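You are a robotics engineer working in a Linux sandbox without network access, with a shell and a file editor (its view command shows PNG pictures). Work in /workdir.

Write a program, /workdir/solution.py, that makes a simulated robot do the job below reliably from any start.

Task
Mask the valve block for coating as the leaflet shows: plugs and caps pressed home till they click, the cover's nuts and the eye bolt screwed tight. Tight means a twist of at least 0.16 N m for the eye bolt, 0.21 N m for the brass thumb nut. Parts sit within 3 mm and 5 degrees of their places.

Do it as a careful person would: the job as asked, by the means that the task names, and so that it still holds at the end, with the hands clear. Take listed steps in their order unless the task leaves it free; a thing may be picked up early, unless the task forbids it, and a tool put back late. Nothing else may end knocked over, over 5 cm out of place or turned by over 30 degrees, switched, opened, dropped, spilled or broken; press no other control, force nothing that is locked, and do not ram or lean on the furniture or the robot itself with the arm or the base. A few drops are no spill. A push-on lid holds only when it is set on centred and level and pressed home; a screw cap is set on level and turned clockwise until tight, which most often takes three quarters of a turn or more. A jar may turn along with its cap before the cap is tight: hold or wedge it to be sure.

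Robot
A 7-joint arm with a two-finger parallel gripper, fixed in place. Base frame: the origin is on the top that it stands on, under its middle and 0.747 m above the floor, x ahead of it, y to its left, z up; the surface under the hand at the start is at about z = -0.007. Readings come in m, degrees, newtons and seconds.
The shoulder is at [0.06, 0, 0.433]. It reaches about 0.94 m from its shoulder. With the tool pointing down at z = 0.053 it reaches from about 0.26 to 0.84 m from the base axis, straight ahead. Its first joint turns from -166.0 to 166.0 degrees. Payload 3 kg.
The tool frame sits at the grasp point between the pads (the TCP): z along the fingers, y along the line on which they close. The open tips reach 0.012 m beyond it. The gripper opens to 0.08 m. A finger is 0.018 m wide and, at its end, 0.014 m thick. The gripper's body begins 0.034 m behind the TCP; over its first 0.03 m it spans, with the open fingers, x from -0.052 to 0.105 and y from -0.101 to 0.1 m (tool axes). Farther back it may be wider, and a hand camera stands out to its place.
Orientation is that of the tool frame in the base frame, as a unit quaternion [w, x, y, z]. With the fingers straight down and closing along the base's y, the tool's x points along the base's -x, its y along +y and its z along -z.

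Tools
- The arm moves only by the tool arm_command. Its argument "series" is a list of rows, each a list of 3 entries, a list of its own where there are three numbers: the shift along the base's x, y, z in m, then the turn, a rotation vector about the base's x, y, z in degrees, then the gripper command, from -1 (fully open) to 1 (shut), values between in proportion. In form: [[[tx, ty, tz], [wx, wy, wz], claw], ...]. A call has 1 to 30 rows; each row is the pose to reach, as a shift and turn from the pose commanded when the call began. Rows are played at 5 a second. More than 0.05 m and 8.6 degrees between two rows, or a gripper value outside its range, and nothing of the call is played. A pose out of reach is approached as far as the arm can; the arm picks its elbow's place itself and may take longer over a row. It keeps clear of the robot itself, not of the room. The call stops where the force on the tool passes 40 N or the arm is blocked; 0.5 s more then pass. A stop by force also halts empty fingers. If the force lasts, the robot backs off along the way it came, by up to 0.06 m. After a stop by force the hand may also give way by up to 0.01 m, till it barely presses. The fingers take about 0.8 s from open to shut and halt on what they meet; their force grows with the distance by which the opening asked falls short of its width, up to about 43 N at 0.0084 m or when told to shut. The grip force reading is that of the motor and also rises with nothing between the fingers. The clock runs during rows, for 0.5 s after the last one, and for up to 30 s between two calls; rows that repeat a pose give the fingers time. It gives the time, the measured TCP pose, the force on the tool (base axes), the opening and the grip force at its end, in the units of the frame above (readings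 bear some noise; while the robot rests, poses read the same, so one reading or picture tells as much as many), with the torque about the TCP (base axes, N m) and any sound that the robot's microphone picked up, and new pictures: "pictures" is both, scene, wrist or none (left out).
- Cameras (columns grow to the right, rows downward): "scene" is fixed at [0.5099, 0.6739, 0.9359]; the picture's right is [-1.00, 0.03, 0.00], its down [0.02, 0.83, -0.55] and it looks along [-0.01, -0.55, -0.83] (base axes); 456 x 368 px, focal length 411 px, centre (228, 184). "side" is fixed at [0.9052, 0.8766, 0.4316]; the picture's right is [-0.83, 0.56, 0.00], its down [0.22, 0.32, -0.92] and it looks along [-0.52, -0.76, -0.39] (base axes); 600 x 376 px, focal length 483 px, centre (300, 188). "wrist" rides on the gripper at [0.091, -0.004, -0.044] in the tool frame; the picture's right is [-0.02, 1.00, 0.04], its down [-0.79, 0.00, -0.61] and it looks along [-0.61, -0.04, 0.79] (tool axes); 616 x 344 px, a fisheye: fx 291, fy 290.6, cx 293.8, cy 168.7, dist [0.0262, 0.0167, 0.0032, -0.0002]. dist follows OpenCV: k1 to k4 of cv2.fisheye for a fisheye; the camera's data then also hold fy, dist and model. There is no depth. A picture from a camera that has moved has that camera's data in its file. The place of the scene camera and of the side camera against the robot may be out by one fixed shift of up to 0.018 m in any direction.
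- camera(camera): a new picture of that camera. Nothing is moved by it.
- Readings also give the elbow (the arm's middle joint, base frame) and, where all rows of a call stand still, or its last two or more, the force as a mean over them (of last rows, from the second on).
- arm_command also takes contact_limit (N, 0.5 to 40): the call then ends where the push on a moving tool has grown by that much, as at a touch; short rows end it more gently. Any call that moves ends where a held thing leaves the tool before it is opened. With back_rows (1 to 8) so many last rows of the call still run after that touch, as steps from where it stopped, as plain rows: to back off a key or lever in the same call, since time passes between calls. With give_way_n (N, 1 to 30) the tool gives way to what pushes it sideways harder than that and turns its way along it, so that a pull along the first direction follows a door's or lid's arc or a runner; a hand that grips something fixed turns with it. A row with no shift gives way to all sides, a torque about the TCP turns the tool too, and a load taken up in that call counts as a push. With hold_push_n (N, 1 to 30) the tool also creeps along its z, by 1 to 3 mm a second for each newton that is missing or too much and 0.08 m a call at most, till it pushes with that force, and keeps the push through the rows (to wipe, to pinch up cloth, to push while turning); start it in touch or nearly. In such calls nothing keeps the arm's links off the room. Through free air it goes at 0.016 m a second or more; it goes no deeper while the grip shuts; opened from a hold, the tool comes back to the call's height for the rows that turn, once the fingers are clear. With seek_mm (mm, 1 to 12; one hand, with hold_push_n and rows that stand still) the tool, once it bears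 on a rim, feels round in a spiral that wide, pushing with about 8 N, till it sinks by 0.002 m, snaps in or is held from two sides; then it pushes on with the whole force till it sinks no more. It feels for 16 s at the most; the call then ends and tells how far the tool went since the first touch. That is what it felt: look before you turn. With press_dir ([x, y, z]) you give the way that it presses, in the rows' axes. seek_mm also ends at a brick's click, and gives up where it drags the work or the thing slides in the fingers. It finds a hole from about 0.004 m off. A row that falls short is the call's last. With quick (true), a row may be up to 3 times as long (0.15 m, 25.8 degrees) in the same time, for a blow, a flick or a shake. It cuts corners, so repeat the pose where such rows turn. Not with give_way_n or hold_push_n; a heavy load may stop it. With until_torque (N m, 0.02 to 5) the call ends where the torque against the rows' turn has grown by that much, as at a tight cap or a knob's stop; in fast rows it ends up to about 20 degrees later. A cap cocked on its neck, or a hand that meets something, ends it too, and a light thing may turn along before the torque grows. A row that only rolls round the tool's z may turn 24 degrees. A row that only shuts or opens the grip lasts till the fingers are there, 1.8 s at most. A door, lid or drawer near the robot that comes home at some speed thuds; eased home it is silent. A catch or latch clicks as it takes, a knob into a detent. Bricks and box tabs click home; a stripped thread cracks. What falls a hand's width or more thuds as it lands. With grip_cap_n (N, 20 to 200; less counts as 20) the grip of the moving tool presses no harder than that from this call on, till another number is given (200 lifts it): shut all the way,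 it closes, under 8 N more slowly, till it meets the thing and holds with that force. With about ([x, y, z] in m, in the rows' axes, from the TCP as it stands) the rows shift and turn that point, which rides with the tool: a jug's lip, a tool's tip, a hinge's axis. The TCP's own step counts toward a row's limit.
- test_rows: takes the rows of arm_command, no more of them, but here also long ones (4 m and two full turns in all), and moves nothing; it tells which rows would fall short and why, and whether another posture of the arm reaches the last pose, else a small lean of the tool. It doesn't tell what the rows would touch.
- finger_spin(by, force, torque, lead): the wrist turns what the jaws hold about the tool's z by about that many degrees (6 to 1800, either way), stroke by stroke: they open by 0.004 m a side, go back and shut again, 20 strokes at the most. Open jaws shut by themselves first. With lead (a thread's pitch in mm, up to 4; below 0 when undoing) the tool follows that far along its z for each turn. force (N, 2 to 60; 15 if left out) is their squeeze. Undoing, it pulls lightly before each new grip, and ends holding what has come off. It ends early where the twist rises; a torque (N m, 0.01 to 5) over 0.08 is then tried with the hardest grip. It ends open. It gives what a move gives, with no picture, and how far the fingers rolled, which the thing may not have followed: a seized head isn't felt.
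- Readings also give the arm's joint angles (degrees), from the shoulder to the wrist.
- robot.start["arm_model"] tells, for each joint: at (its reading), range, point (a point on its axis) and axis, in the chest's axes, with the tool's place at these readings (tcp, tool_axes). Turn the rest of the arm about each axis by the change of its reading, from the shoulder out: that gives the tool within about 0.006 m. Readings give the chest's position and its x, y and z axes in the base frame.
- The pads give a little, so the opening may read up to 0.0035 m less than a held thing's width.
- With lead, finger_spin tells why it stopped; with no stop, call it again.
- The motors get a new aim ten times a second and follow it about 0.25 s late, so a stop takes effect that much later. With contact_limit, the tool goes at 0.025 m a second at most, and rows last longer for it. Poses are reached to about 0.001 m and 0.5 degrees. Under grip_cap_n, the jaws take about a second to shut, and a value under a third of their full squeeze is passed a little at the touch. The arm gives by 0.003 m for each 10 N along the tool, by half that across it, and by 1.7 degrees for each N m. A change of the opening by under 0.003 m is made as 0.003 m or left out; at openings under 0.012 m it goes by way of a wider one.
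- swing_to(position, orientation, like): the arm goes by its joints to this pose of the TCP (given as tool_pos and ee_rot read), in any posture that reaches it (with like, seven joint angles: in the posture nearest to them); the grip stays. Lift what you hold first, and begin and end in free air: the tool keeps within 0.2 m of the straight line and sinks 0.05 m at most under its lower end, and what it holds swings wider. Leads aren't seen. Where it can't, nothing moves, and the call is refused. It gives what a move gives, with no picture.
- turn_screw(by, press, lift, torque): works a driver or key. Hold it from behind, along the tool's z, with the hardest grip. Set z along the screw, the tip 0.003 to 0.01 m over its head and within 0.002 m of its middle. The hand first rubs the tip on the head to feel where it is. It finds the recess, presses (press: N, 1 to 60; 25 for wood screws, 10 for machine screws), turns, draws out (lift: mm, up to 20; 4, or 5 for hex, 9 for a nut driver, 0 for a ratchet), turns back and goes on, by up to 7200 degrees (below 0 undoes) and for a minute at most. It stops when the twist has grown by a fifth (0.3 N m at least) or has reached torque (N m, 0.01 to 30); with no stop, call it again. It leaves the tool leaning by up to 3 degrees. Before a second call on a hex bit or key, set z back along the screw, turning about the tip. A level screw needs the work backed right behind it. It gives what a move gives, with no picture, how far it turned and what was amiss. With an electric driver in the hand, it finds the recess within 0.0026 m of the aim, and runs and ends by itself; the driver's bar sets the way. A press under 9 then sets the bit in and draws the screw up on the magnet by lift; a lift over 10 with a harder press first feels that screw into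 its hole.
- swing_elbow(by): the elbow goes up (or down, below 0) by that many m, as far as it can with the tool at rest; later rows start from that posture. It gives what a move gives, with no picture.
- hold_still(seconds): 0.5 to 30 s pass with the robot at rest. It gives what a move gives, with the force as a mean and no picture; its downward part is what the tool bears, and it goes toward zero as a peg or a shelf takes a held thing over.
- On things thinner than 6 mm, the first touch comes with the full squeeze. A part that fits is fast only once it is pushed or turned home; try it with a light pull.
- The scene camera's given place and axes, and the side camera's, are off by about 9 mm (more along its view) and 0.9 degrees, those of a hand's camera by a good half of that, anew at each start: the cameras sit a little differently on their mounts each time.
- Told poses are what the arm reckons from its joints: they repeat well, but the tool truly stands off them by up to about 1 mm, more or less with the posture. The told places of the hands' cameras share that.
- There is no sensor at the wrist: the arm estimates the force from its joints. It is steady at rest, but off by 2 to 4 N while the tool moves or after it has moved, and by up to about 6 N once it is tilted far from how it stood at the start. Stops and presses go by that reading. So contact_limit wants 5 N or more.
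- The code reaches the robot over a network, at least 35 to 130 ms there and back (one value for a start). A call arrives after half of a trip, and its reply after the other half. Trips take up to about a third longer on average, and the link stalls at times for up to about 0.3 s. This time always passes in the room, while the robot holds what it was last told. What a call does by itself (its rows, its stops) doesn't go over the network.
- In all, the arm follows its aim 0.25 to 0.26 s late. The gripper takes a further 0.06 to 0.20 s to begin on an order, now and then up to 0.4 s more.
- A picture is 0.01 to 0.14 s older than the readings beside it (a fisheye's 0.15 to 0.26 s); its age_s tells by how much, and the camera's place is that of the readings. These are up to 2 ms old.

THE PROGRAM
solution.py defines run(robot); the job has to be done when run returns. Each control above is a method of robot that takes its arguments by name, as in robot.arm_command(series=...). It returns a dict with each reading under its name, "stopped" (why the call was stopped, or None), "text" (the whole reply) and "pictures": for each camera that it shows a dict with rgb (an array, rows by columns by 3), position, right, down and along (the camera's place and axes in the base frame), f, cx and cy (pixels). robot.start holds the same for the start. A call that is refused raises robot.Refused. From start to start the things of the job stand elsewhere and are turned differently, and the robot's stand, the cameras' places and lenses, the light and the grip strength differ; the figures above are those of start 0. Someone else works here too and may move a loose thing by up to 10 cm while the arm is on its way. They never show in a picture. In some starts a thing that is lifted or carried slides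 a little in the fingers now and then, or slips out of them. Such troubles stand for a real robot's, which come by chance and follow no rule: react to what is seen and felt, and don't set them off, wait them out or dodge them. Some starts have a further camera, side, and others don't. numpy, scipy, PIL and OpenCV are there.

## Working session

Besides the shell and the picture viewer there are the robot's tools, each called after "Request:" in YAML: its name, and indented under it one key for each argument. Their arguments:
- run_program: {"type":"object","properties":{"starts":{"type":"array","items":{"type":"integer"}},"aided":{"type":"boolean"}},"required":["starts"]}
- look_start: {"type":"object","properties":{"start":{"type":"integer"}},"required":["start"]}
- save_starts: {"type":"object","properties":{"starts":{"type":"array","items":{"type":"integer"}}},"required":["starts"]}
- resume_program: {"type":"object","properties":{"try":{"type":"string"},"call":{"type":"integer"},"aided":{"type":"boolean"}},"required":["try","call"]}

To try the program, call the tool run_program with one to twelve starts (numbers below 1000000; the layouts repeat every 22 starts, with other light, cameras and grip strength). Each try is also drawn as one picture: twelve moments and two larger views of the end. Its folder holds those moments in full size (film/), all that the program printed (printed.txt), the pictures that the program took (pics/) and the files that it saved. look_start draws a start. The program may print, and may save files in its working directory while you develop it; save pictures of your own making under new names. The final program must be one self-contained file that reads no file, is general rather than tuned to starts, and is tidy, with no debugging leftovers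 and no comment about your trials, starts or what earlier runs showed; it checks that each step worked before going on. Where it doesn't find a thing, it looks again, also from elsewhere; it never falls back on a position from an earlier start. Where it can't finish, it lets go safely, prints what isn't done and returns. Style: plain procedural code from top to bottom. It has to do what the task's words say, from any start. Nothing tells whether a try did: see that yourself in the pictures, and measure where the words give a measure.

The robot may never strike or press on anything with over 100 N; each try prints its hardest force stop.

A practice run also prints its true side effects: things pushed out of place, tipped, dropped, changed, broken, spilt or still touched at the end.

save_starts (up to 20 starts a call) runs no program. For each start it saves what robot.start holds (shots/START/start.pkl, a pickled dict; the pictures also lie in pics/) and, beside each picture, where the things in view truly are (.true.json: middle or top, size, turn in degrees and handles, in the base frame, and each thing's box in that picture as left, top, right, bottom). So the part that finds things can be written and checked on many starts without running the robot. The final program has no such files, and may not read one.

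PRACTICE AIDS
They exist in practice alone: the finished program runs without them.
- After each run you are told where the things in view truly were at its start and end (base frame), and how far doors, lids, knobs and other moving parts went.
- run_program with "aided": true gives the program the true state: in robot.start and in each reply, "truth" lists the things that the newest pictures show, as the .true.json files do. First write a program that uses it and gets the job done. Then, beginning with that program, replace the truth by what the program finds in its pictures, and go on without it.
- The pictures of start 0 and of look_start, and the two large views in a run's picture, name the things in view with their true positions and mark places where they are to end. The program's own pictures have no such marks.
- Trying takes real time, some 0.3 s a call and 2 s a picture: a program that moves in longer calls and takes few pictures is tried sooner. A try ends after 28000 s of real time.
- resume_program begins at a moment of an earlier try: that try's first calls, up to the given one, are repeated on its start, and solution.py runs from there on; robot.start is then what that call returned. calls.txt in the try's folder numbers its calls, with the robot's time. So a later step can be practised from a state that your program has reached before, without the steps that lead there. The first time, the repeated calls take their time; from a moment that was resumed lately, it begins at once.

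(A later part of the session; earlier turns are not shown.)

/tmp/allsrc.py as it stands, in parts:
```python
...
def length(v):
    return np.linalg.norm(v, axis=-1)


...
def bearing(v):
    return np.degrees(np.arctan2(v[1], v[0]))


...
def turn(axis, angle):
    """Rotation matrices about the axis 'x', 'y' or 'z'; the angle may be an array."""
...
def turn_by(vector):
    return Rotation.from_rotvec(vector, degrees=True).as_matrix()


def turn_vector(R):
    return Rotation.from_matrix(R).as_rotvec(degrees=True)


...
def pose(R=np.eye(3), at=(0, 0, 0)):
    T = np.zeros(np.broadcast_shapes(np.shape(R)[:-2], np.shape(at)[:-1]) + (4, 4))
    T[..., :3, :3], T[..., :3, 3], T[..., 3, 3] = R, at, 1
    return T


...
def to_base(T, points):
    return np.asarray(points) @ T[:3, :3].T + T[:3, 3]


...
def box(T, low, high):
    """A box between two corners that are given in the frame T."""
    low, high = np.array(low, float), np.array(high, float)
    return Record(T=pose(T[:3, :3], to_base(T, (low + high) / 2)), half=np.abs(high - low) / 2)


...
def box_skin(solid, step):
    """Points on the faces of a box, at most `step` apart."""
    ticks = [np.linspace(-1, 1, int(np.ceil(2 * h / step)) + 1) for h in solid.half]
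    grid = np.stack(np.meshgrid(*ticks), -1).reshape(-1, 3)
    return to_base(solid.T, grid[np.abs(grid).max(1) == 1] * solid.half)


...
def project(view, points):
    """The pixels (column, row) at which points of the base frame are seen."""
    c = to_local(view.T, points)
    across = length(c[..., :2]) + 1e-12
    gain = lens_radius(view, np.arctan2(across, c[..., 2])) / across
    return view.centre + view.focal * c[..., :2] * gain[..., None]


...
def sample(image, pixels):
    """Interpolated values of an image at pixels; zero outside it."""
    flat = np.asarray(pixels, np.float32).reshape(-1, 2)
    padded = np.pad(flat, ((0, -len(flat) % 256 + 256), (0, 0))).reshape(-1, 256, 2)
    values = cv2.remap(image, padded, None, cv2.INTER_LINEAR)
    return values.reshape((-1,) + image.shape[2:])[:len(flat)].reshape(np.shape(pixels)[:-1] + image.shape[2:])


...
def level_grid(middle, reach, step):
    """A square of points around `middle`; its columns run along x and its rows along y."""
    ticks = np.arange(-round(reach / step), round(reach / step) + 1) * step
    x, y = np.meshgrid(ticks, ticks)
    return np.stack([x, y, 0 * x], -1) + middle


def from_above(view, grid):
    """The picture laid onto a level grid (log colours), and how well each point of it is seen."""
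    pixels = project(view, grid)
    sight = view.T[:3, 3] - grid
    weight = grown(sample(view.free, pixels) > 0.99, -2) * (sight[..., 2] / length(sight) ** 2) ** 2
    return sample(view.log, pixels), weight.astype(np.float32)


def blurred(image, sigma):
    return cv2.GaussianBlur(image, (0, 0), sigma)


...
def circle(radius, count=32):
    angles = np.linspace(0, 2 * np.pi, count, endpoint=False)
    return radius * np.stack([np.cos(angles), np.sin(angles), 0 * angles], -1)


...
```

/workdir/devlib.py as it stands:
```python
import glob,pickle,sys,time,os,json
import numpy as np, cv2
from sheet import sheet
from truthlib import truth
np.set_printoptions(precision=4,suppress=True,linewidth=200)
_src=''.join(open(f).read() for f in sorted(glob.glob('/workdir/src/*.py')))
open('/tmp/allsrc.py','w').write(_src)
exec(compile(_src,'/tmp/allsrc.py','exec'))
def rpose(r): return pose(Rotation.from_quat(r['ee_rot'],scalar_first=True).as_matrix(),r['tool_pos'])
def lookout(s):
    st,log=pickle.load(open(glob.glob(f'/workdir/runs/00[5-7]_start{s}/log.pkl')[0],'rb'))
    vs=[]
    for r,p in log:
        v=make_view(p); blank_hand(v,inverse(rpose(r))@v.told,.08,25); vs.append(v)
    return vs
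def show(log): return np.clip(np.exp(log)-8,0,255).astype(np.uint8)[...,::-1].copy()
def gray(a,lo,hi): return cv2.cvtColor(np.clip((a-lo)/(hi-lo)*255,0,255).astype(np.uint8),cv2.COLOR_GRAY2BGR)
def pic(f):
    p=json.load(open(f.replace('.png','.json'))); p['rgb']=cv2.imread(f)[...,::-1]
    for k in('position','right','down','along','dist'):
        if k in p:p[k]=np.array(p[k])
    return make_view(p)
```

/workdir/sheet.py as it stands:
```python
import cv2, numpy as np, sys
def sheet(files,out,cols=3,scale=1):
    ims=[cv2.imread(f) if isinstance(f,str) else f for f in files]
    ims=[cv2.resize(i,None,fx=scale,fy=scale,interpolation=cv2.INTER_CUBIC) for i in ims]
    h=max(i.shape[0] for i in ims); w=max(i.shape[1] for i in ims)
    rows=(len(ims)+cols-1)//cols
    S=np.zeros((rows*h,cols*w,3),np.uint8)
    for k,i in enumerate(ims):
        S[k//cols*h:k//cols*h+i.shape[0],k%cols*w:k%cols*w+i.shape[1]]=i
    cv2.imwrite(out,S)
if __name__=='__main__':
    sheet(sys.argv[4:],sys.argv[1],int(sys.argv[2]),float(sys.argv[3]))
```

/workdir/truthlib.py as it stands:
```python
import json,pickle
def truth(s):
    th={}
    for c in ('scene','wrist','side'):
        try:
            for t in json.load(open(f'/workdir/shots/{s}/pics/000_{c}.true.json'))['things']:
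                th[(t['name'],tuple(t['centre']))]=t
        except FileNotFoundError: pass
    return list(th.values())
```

View /workdir/v/a.png

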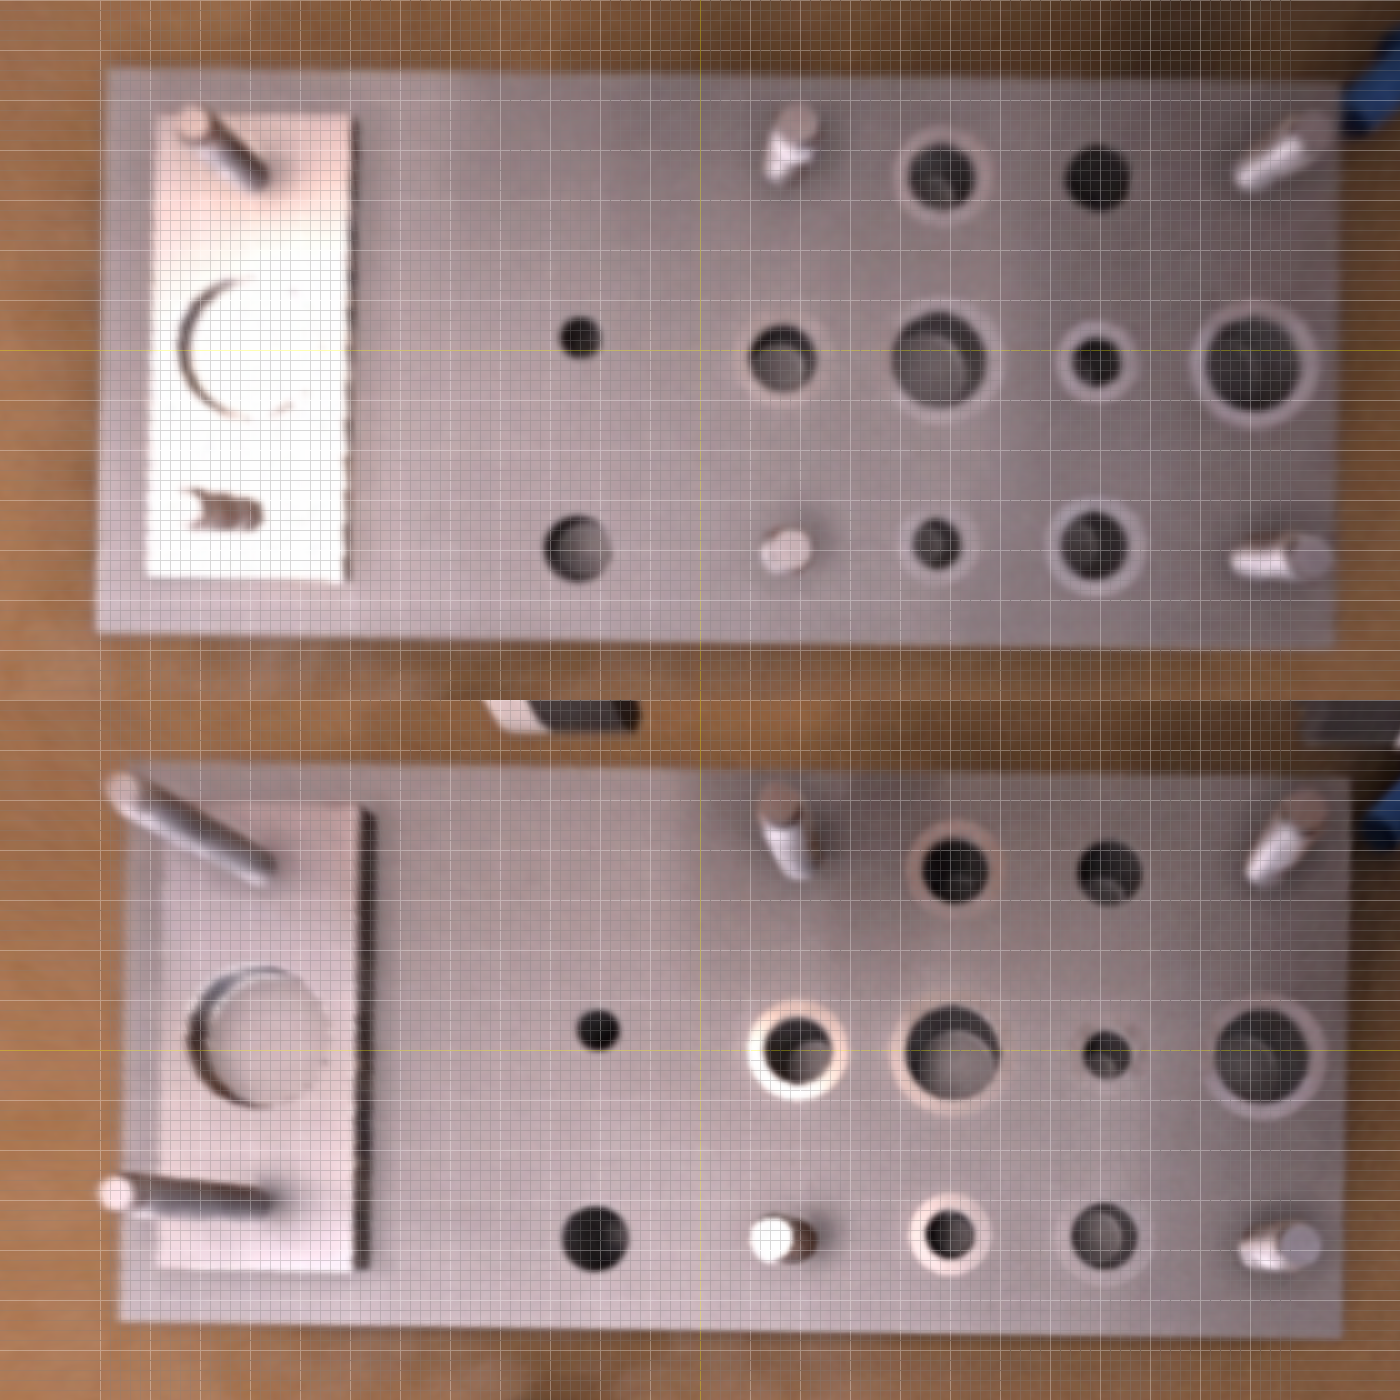

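```bash
cd /workdir; cat > src/f_block.py <<'E'
# ---------------------------------------------------------------- the valve block

# The block's frame lies in the middle of its top, x along it and away from the flange.
# All sizes of the kit are for a block 0.26 m long; job.size tells how much larger this one is.
BLOCK = np.array([0.26, 0.119, 0.033])
HOLES = [('red', 0.0463, 0, 0.0100), ('red', 0.1126, 0, 0.0100),
         ('blue', 0.0131, 0, 0.0071), ('blue', 0.0463, 0.0387, 0.0071), ('blue', 0.0794, -0.0387, 0.0071),
         ('green', 0.0794, 0, 0.005), ('green', 0.0463, -0.0387, 0.005),
         ('eye bolt', -0.0297, 0.0041, 0.0045),
         ('open', -0.0297, -0.0405, 0.0071), ('open', 0.0794, 0.0387, 0.0071)]


def merged_map(views, grid, measure):
    """A measure of the pictures laid onto a level grid, averaged over the views."""
    total, weights = 0, 1.0
    for view in views:
        log, weight = from_above(view, grid)
        total, weights = total + measure(log) * weight[..., None], weights + weight[..., None]
    return (total / weights).astype(np.float32)


def pattern_sum(image, offsets, step):
    """For each cell of a level grid, the mean of the image at the given offsets from it."""
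    cells = np.round(offsets[:, :2] / step).astype(int)
    pad = np.abs(cells).max()
    padded, (rows, columns) = np.pad(image, pad), image.shape
    return sum(padded[pad + y:pad + y + rows, pad + x:pad + x + columns] for x, y in cells) / len(cells)


def find_block(views, middle, reach):
    """The block as a grey slab with its pattern of dark holes: (score, pose, size)."""
    step = 0.003
    grid = level_grid(middle, reach, step)

    def measure(log):
        light = log.mean(-1)
        return np.dstack([np.clip(blurred(light, 3.5) - blurred(light, 1), 0, 0.3), log[..., 2] - log[..., 0]])

    dark, grey = cv2.split(merged_map(views, grid, measure))
    holes = np.array([[x, y, 0] for _, x, y, _ in HOLES])
    plain = np.array([[x, y, 0] for x in (-0.058, -0.008) for y in (-0.04, -0.02, 0.02, 0.04)])
    inner, outer = (box_skin(box(pose(), -half, half), 0.07)[::2] for half in
                    (np.array([0.118, 0.05, 1e-6]), np.array([0.148, 0.078, 1e-6])))
    best = (-1, None, 1)
    for size in (0.94, 0.98, 1.02, 1.06, 1.1):
        for yaw in np.arange(0, 360, 3):
            R = turn('z', yaw)
            spots, flat, inside, outside = (
                pattern_sum(image, size * points @ R.T, step)
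                for image, points in ((dark, holes), (dark, plain), (grey, inner), (grey, outer)))
            score = (spots - flat) / 0.3 * np.clip((inside - outside) / 0.2, 0, 1)
            if score.max() > best[0]:
                best = (score.max(), pose(R, grid.reshape(-1, 3)[score.argmax()]), size)
    return best


E
python3 - <<'E'
from devlib import *
ims=[];res={}
for s in range(22):
    vs=lookout(s); t=time.time()
    m=vs[1].T[:3,3]*[1.2,1.2,0]+[0,0,.028]
    sc,B,size=find_block(vs,m,.45); res[s]=(B,size)
    print(s,round(sc,2),B[:2,3],round(bearing(B[:,0])),size,round(time.time()-t,1),round(length((m-B[:3,3])[:2]),2))
    x,y=np.meshgrid(np.arange(-.14,.14,.00065),np.arange(.07,-.07,-.00065))
    g=to_base(B,size*np.stack([x,y,0*x],-1))
    v=max(vs,key=lambda v:from_above(v,g)[1].min()+.01*from_above(v,g)[1].mean())
    ims.append(show(from_above(v,g)[0]))
sheet(ims,'v/a.png',4); pickle.dump(res,open('blocks.pkl','wb'))
E
```

```text
0 0.75 [0.5506 0.1411] -120 0.98 0.8 0.12
1 0.38 [0.5618 0.1776] 72 1.02 0.8 0.14
2 0.89 [ 0.4508 -0.1984] -36 1.02 0.8 0.11
3 0.88 [ 0.3588 -0.088 ] -87 1.06 0.9 0.13
4 0.77 [0.3174 0.2237] -42 0.98 0.8 0.1
5 0.89 [0.4198 0.0395] -42 0.98 0.9 0.16
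6 0.43 [ 0.5017 -0.0032] -42 1.02 0.9 0.06
7 0.5 [0.3775 0.3881] -15 0.98 0.9 0.06
8 0.81 [0.3842 0.2602] -15 0.94 0.9 0.02
9 0.44 [0.3715 0.2498] -3 0.98 0.9 0.04
10 0.83 [0.4141 0.3529] -102 0.98 0.9 0.06
11 0.81 [0.4351 0.2293] -12 0.98 0.9 0.07
12 0.93 [0.5514 0.1327] 156 0.98 0.8 0.16
13 0.51 [0.4156 0.2542] 180 0.94 0.9 0.13
14 0.85 [0.4976 0.2191] -12 1.1 0.8 0.12
15 0.93 [ 0.464  -0.0775] -15 1.02 0.9 0.03
16 0.83 [0.2236 0.2869] 42 1.02 0.8 0.22
17 0.71 [0.4506 0.2378] 6 1.1 0.9 0.06
18 0.86 [0.3814 0.2908] 33 0.98 0.9 0.2
19 0.4 [0.4115 0.0871] -33 1.1 0.9 0.07
20 0.68 [0.4643 0.2996] 162 0.98 0.9 0.13
21 0.38 [0.4499 0.196 ] 6 0.94 0.9 0.03
```

View /workdir/v/a.png

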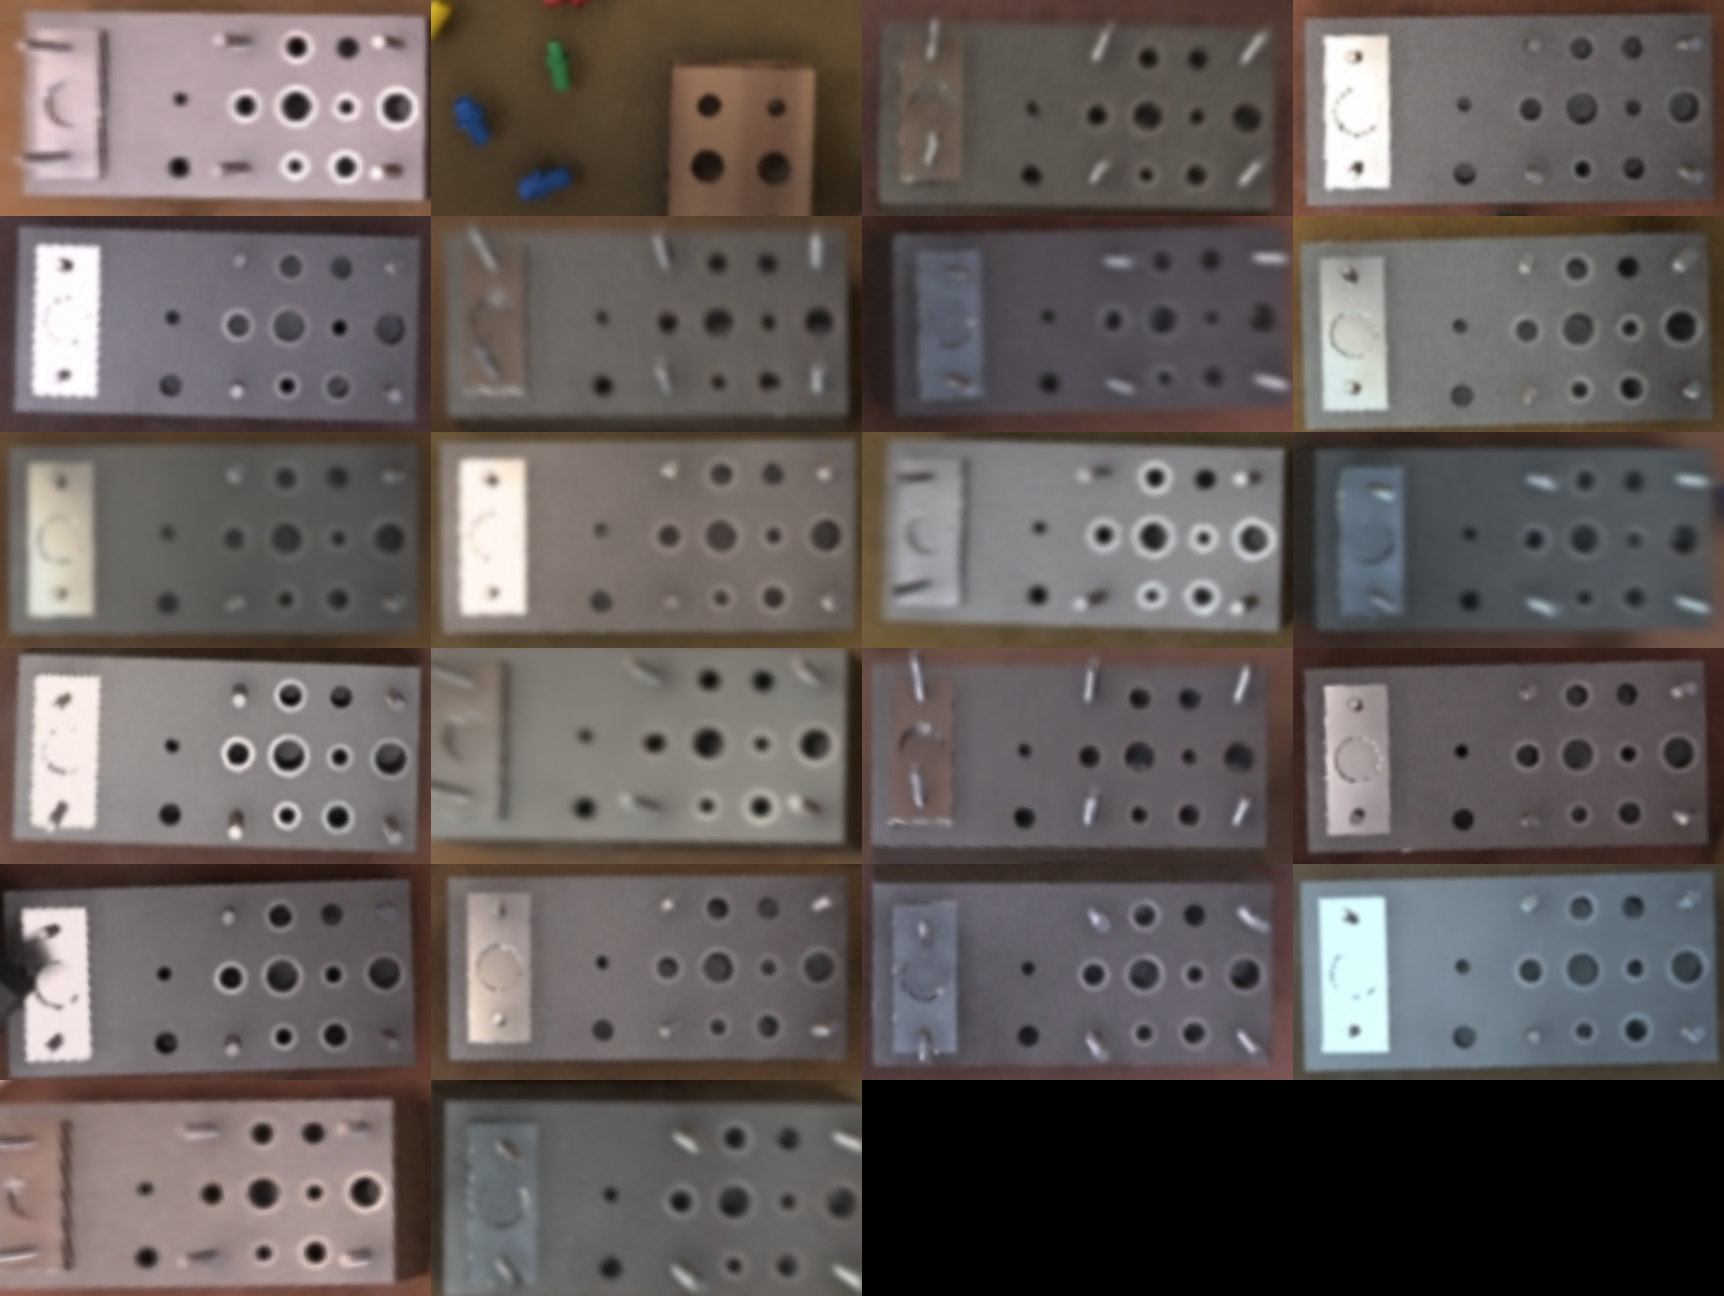

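```bash
cd /workdir; python3 - <<'E'
s=open('src/f_block.py').read()
i=s.index('def find_block')
s=s[:i]+'''def find_block(view, middle, reach):
    """The block as a grey slab with its pattern of dark holes: (score, pose, size)."""
    step = 0.003
    grid = level_grid(middle, reach, step)
    log, weight = from_above(view, grid)
    seen = weight > 0
    if seen.mean() < 0.05:
        return 0, pose(), 1
    light, blue = log.mean(-1), blurred(log[..., 2] - log[..., 0], 1)
    dark = seen * np.clip((blurred(light, 3.5) - blurred(light, 1)) / 0.2, 0, 1)
    grey = seen * np.clip((blue - np.percentile(blue[seen], 25) - 0.06) / 0.12, 0, 1)
    holes = np.array([[x, y, 0] for _, x, y, _ in HOLES])
    plain = np.array([[x, y, 0] for x in (-0.058, -0.008) for y in (-0.04, -0.02, 0.02, 0.04)])
    rim = np.array([[x, y, 0] for x in (-1, -0.5, 0, 0.5, 1) for y in (-1, 0, 1) if abs(x) == 1 or y])
    layers = ((dark, holes), (dark, plain), (grey, rim * [0.118, 0.05, 0]), (grey, rim * [0.155, 0.085, 0]))
    best = (0, pose(), 1)
    for size in (0.94, 0.98, 1.02, 1.06, 1.1):
        for yaw in np.arange(0, 360, 3):
            R = turn('z', yaw)
            spots, flat, inside, outside = (pattern_sum(image, size * at @ R.T, step) for image, at in layers)
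            score = (spots - flat) * np.maximum(inside - outside, 0)
            if score.max() > best[0]:
                best = (score.max(), pose(R, grid.reshape(-1, 3)[score.argmax()]), size)
    return best


def peak_offsets(strength):
    """The place (in cells, interpolated) and height of the highest value in each row."""
    rows = np.arange(len(strength))
    at = strength[:, 1:-1].argmax(1) + 1
    before, top, after = (strength[rows, at + k] for k in (-1, 0, 1))
    return at + np.clip(0.5 * (before - after) / np.minimum(before - 2 * top + after, -1e-9), -1, 1), top


def measure_hole(view, middle, radius, search):
    """The middle of a dark round hole in a level face near `middle`, or None where none is seen."""
    pixel = length(middle - view.T[:3, 3]) / view.focal[0]
    light, spokes = np.sqrt(view.rgb.mean(-1)), circle(1, 40)
    if sample(view.free, project(view, middle + spokes * radius * 1.2)).min() < 0.99:
        return None
    trials = level_grid(middle, search, max(pixel * 0.7, search / 10)).reshape(-1, 1, 3)
    outside, inside = (sample(light, project(view, trials + spokes[::2] * (radius + k * pixel))) for k in (1.2, -1.2))
    middle = trials[np.tanh(outside - inside).mean(1).argmax(), 0]
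    across = np.arange(-12, 13) * pixel / 4
    for _ in range(2):
        profiles = sample(light, project(view, middle + spokes[:, None] * (radius + across)[:, None]))
        at, slope = peak_offsets(ndimage.gaussian_filter1d(profiles, 2.5, axis=1, order=1))
        found = across[0] + at * pixel / 4
        design, weight = np.c_[spokes[:, :2], np.ones(len(spokes))], np.clip(slope / 0.06, 0.01, 1)
        misfit = np.zeros(len(spokes))
        for _ in range(5):
            w = weight / (1 + (misfit / (0.5 * pixel)) ** 2)
            fit = np.linalg.lstsq(design * w[:, None], found * w, rcond=None)[0]
            misfit = design @ fit - found
        middle = middle + [fit[0], fit[1], 0]
    round_enough = np.mean((np.abs(misfit) < 0.7 * pixel) & (slope > 0.025)) > 0.7
    return middle if round_enough and abs(fit[2]) < 0.06 * radius + 0.6 * pixel else None


def sight_holes(job, view, search, block=None):
    """The empty holes that a view shows: rows of (x, y, z in the block's frame, column, row)."""
    block = job.block if block is None else block
    rows = []
    for number, (_, x, y, radius) in enumerate(HOLES):
        if number not in job.filled:
            middle = measure_hole(view, to_base(block, job.size * np.array([x, y, 0])), job.size * radius, search)
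            if middle is not None:
                rows.append(np.r_[x, y, 0, project(view, middle)])
    return np.reshape(rows, (-1, 5))


def calibrate(job, views):
    """Finds from the holes sighted in several views where the block stands, how large it is, and
    how the hand camera truly sits. Gives the typical misfit in pixels."""
    def adopt(p):
        job.camera_fix = pose(turn_by(p[:3]), p[3:6] / 1000)
        job.block, job.size = pose(turn('z', p[6]), p[7:10] / 1000), p[10] / 100
        job.bench = job.block[2, 3] - job.size * BLOCK[2]
        for view in views:
            view.T = view.told @ job.camera_fix

    def misfits(p):
        adopt(p)
        seen = [(project(view, to_base(job.block, job.size * view.holes[:, :3])) - view.holes[:, 3:]).ravel()
                for view in views]
        expected = np.r_[p[:3] / 0.6, p[3:6] / 5, (job.bench + 0.005) / 0.008, (job.size - 1.02) / 0.08]
        return np.concatenate(seen + [0.2 * expected])

    start = np.r_[turn_vector(job.camera_fix[:3, :3]), 1000 * job.camera_fix[:3, 3],
                  bearing(job.block[:, 0]), 1000 * job.block[:3, 3], 100 * job.size]
    fit = least_squares(misfits, start, loss='soft_l1', f_scale=0.4)
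    fit = least_squares(misfits, fit.x, loss='cauchy', f_scale=0.5)
    return np.median(np.abs(misfits(fit.x)))


'''
open('src/f_block.py','w').write(s)
E
cat > t2.py <<'E'
from devlib import *
res={}
for s in range(22):
    vs=lookout(s); t=time.time()
    m=vs[1].T[:3,3]*[1.2,1.2,0]+[0,0,.028]
    f=[find_block(v,m,.45) for v in vs[:3]]
    sc,B,size=max(f,key=lambda a:a[0])
    job=Record(block=B,size=size,filled=set(),camera_fix=pose())
    for v in vs:
        sc2,B2,s2=find_block(v,B[:3,3],.2)
        v.holes=sight_holes(job,v,.008,B2) if sc2>.3 and length((B2-B)[:3,3])<.03 else np.zeros((0,5))
    calibrate(job,vs)
    for v in vs: v.holes=sight_holes(job,v,.004)
    e=calibrate(job,vs)
    T=truth(s); c=T[0]
    print(s,[round(float(a[0]),2) for a in f],[len(v.holes) for v in vs],round(e,2),'size %.3f %.3f'%(job.size,c['size'][1]/.1),'bench %.4f'%job.bench,c['foot_top_z'][0],job.camera_fix[:3,3],round(time.time()-t,1))
    res[s]=job
pickle.dump(res,open('blocks.pkl','wb'))
E
python3 t2.py
```

```text
0 [0.45, 0.76, 0.87] [8, 8, 6, 5, 9, 7, 10] 0.09 size 0.997 1.000 bench -0.0045 -0.007 [ 0.0037  0.0002 -0.0086] 4.3
1 [0.87, 0.92, 0.76] [10, 9, 10, 2, 8, 9, 10] 0.08 size 1.057 1.070 bench 0.0033 -0.001 [0.0024 0.0064 0.0042] 4.1
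2 [0.43, 0.81, 1.0] [3, 8, 7, 3, 9, 8, 8] 0.07 size 1.000 1.010 bench -0.0007 -0.009 [-0.0008 -0.0026 -0.004 ] 4.0
3 [1.0, 0.98, 0.98] [10, 10, 10, 0, 0, 0, 0] 0.06 size 1.069 1.080 bench -0.0061 -0.008 [ 0.0013 -0.0007 -0.0003] 3.9
4 [1.0, 0.97, 0.98] [10, 9, 8, 1, 3, 0, 4] 0.06 size 0.974 0.990 bench 0.0025 -0.004 [ 0.0018 -0.0024 -0.005 ] 3.9
5 [1.0, 0.97, 0.88] [8, 8, 4, 1, 5, 6, 3] 0.07 size 0.973 0.980 bench -0.0017 -0.006 [ 0.002  -0.0029 -0.0055] 3.9
6 [0.92, 0.72, 0.64] [4, 7, 2, 5, 7, 2, 2] 0.1 size 0.964 0.980 bench 0.0044 -0.002 [0.0056 0.0018 0.005 ] 3.9
7 [0.76, 0.71, 0.42] [10, 8, 5, 10, 10, 10, 8] 0.06 size 0.964 0.970 bench 0.0029 -0.003 [-0.0024  0.0022  0.0061] 4.0
8 [0.79, 0.98, 0.97] [2, 10, 4, 2, 7, 2, 1] 0.07 size 0.957 0.960 bench -0.0046 -0.008 [ 0.0008  0.0072 -0.001 ] 3.9
9 [0.95, 0.9, 0.82] [0, 10, 2, 3, 8, 1, 3] 0.11 size 0.970 0.980 bench 0.0013 -0.003 [-0.0013 -0.0002  0.0091] 3.9
10 [0.86, 0.86, 0.87] [6, 7, 1, 4, 7, 1, 0] 0.08 size 0.970 0.980 bench -0.0046 -0.006 [ 0.0006 -0.004  -0.0032] 3.9
11 [0.89, 0.52, 0.47] [6, 5, 3, 7, 8, 3, 0] 0.06 size 0.954 0.960 bench 0.0014 -0.004 [ 0.003   0.0019 -0.0048] 3.8
12 [1.0, 0.45, 0.39] [10, 8, 7, 10, 10, 10, 6] 0.07 size 0.971 0.980 bench 0.0039 -0.002 [ 0.0024 -0.0002 -0.0048] 4.0
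13 [0.94, 0.63, 0.67] [3, 7, 3, 2, 3, 0, 0] 0.06 size 0.977 0.980 bench 0.0002 -0.003 [0.0053 0.0048 0.0049] 3.9
14 [0.37, 0.92, 0.99] [4, 10, 10, 9, 10, 10, 10] 0.07 size 1.073 1.080 bench 0.0037 -0.001 [ 0.0048  0.0005 -0.0075] 4.1
15 [0.89, 0.92, 0.88] [9, 9, 10, 8, 10, 8, 6] 0.07 size 1.017 1.030 bench -0.0027 -0.009 [-0.0044 -0.0022 -0.0047] 3.9
16 [0.82, 0.9, 0.86] [10, 10, 10, 0, 1, 4, 10] 0.06 size 1.019 1.030 bench 0.0042 -0.003 [ 0.0008  0.0026 -0.0058] 3.7
17 [0.91, 0.96, 0.92] [7, 9, 7, 7, 10, 7, 5] 0.08 size 1.051 1.060 bench 0.0037 0.0 [ 0.0008 -0.0017  0.0023] 3.9
18 [0.6, 0.47, 0.97] [8, 5, 10, 0, 10, 10, 10] 0.08 size 0.967 0.980 bench -0.0003 -0.006 [ 0.0001 -0.0035  0.0015] 3.8
19 [0.93, 0.9, 0.86] [10, 10, 9, 3, 4, 0, 0] 0.1 size 1.072 1.080 bench 0.0055 -0.001 [-0.0047  0.0043  0.0093] 3.7
20 [0.91, 0.49, 0.38] [10, 9, 7, 10, 9, 5, 0] 0.08 size 0.957 0.970 bench 0.0002 -0.005 [0.0032 0.0034 0.0029] 3.8
21 [0.98, 1.0, 0.87] [8, 9, 5, 8, 9, 4, 0] 0.08 size 0.970 0.980 bench -0.0025 -0.006 [0.0019 0.0015 0.0128] 3.9
```

```bash
cd /workdir && ls -la . src runs && cat build.sh devlib.py
```

```text
.:
total 92
drwxr-xr-x  8 agent agent  4096 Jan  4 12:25 .
drwxr-xr-x 22 root  root   4096 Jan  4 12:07 ..
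-rw-r--r--  1 agent agent  8598 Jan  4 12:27 blocks.pkl
-rwxr-xr-x  1 agent agent    92 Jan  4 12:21 build.sh
-rw-r--r--  1 agent agent  1199 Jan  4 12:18 dev0.py
-rw-r--r--  1 agent agent  1078 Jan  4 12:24 devlib.py
-rw-r--r--  1 agent agent  1142 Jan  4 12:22 m1.py
drwxr-xr-x  2 agent agent  4096 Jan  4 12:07 pics
drwxr-xr-x 26 agent agent  4096 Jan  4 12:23 runs
-rw-r--r--  1 agent agent   590 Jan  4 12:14 sheet.py
drwxr-xr-x 28 agent agent  4096 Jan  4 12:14 shots
-rw-r--r--  1 agent agent 10026 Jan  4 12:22 solution.py
drwxr-xr-x  2 agent agent  4096 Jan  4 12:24 src
drwxr-xr-x  3 agent agent  4096 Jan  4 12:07 start0
-rw-r--r--  1 agent agent   914 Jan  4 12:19 t1.py
-rw-r--r--  1 agent agent   824 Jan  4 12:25 t2.py
-rw-r--r--  1 agent agent   310 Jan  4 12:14 truthlib.py
drwxr-xr-x  2 agent agent  4096 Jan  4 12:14 v

runs:
total 104
drwxr-xr-x 26 agent agent 4096 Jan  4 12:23 .
drwxr-xr-x  8 agent agent 4096 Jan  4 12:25 ..
drwxr-xr-x  4 agent agent 4096 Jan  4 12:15 003_start0
drwxr-xr-x  4 agent agent 4096 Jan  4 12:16 004_start0
drwxr-xr-x  4 agent agent 4096 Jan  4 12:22 005_start1
drwxr-xr-x  4 agent agent 4096 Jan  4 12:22 005_start2
drwxr-xr-x  4 agent agent 4096 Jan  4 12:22 006_start0
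drwxr-xr-x  4 agent agent 4096 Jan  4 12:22 006_start10
drwxr-xr-x  4 agent agent 4096 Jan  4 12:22 006_start11
drwxr-xr-x  4 agent agent 4096 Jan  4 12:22 006_start3
drwxr-xr-x  4 agent agent 4096 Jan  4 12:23 006_start4
drwxr-xr-x  4 agent agent 4096 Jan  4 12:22 006_start5
drwxr-xr-x  4 agent agent 4096 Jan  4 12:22 006_start6
drwxr-xr-x  4 agent agent 4096 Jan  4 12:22 006_start7
drwxr-xr-x  4 agent agent 4096 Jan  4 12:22 006_start8
drwxr-xr-x  4 agent agent 4096 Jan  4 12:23 006_start9
drwxr-xr-x  4 agent agent 4096 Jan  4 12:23 007_start12
drwxr-xr-x  4 agent agent 4096 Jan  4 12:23 007_start13
drwxr-xr-x  4 agent agent 4096 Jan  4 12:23 007_start14
drwxr-xr-x  4 agent agent 4096 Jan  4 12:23 007_start15
drwxr-xr-x  4 agent agent 4096 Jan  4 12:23 007_start16
drwxr-xr-x  4 agent agent 4096 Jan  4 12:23 007_start17
drwxr-xr-x  4 agent agent 4096 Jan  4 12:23 007_start18
drwxr-xr-x  4 agent agent 4096 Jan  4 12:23 007_start19
drwxr-xr-x  4 agent agent 4096 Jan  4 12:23 007_start20
drwxr-xr-x  4 agent agent 4096 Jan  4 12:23 007_start21

src:
total 36
drwxr-xr-x 2 agent agent 4096 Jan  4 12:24 .
drwxr-xr-x 8 agent agent 4096 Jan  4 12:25 ..
-rw-r--r-- 1 agent agent 3218 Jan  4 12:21 a_head.py
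-rw-r--r-- 1 agent agent 4737 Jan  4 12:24 b_pictures.py
-rw-r--r-- 1 agent agent 5666 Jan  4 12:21 c_arm.py
-rw-r--r-- 1 agent agent 6457 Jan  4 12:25 f_block.py
#!/bin/bash
# usage: build.sh files...   -> solution.py
cd /workdir; cat "$@" > solution.py
import glob,pickle,sys,time,os,json
import numpy as np, cv2
from sheet import sheet
from truthlib import truth
np.set_printoptions(precision=4,suppress=True,linewidth=200)
_src=''.join(open(f).read() for f in sorted(glob.glob('/workdir/src/*.py')))
open('/tmp/allsrc.py','w').write(_src)
exec(compile(_src,'/tmp/allsrc.py','exec'))
def rpose(r): return pose(Rotation.from_quat(r['ee_rot'],scalar_first=True).as_matrix(),r['tool_pos'])
def lookout(s):
    st,log=pickle.load(open(glob.glob(f'/workdir/runs/00[5-7]_start{s}/log.pkl')[0],'rb'))
    vs=[]
    for r,p in log:
        v=make_view(p); blank_hand(v,inverse(rpose(r))@v.told,.08,25); vs.append(v)
    return vs
def show(log): return np.clip(np.exp(log)-8,0,255).astype(np.uint8)[...,::-1].copy()
def gray(a,lo,hi): return cv2.cvtColor(np.clip((a-lo)/(hi-lo)*255,0,255).astype(np.uint8),cv2.COLOR_GRAY2BGR)
def pic(f):
    p=json.load(open(f.replace('.png','.json'))); p['rgb']=cv2.imread(f)[...,::-1]
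    for k in('position','right','down','along','dist'):
        if k in p:p[k]=np.array(p[k])
    return make_view(p)
```

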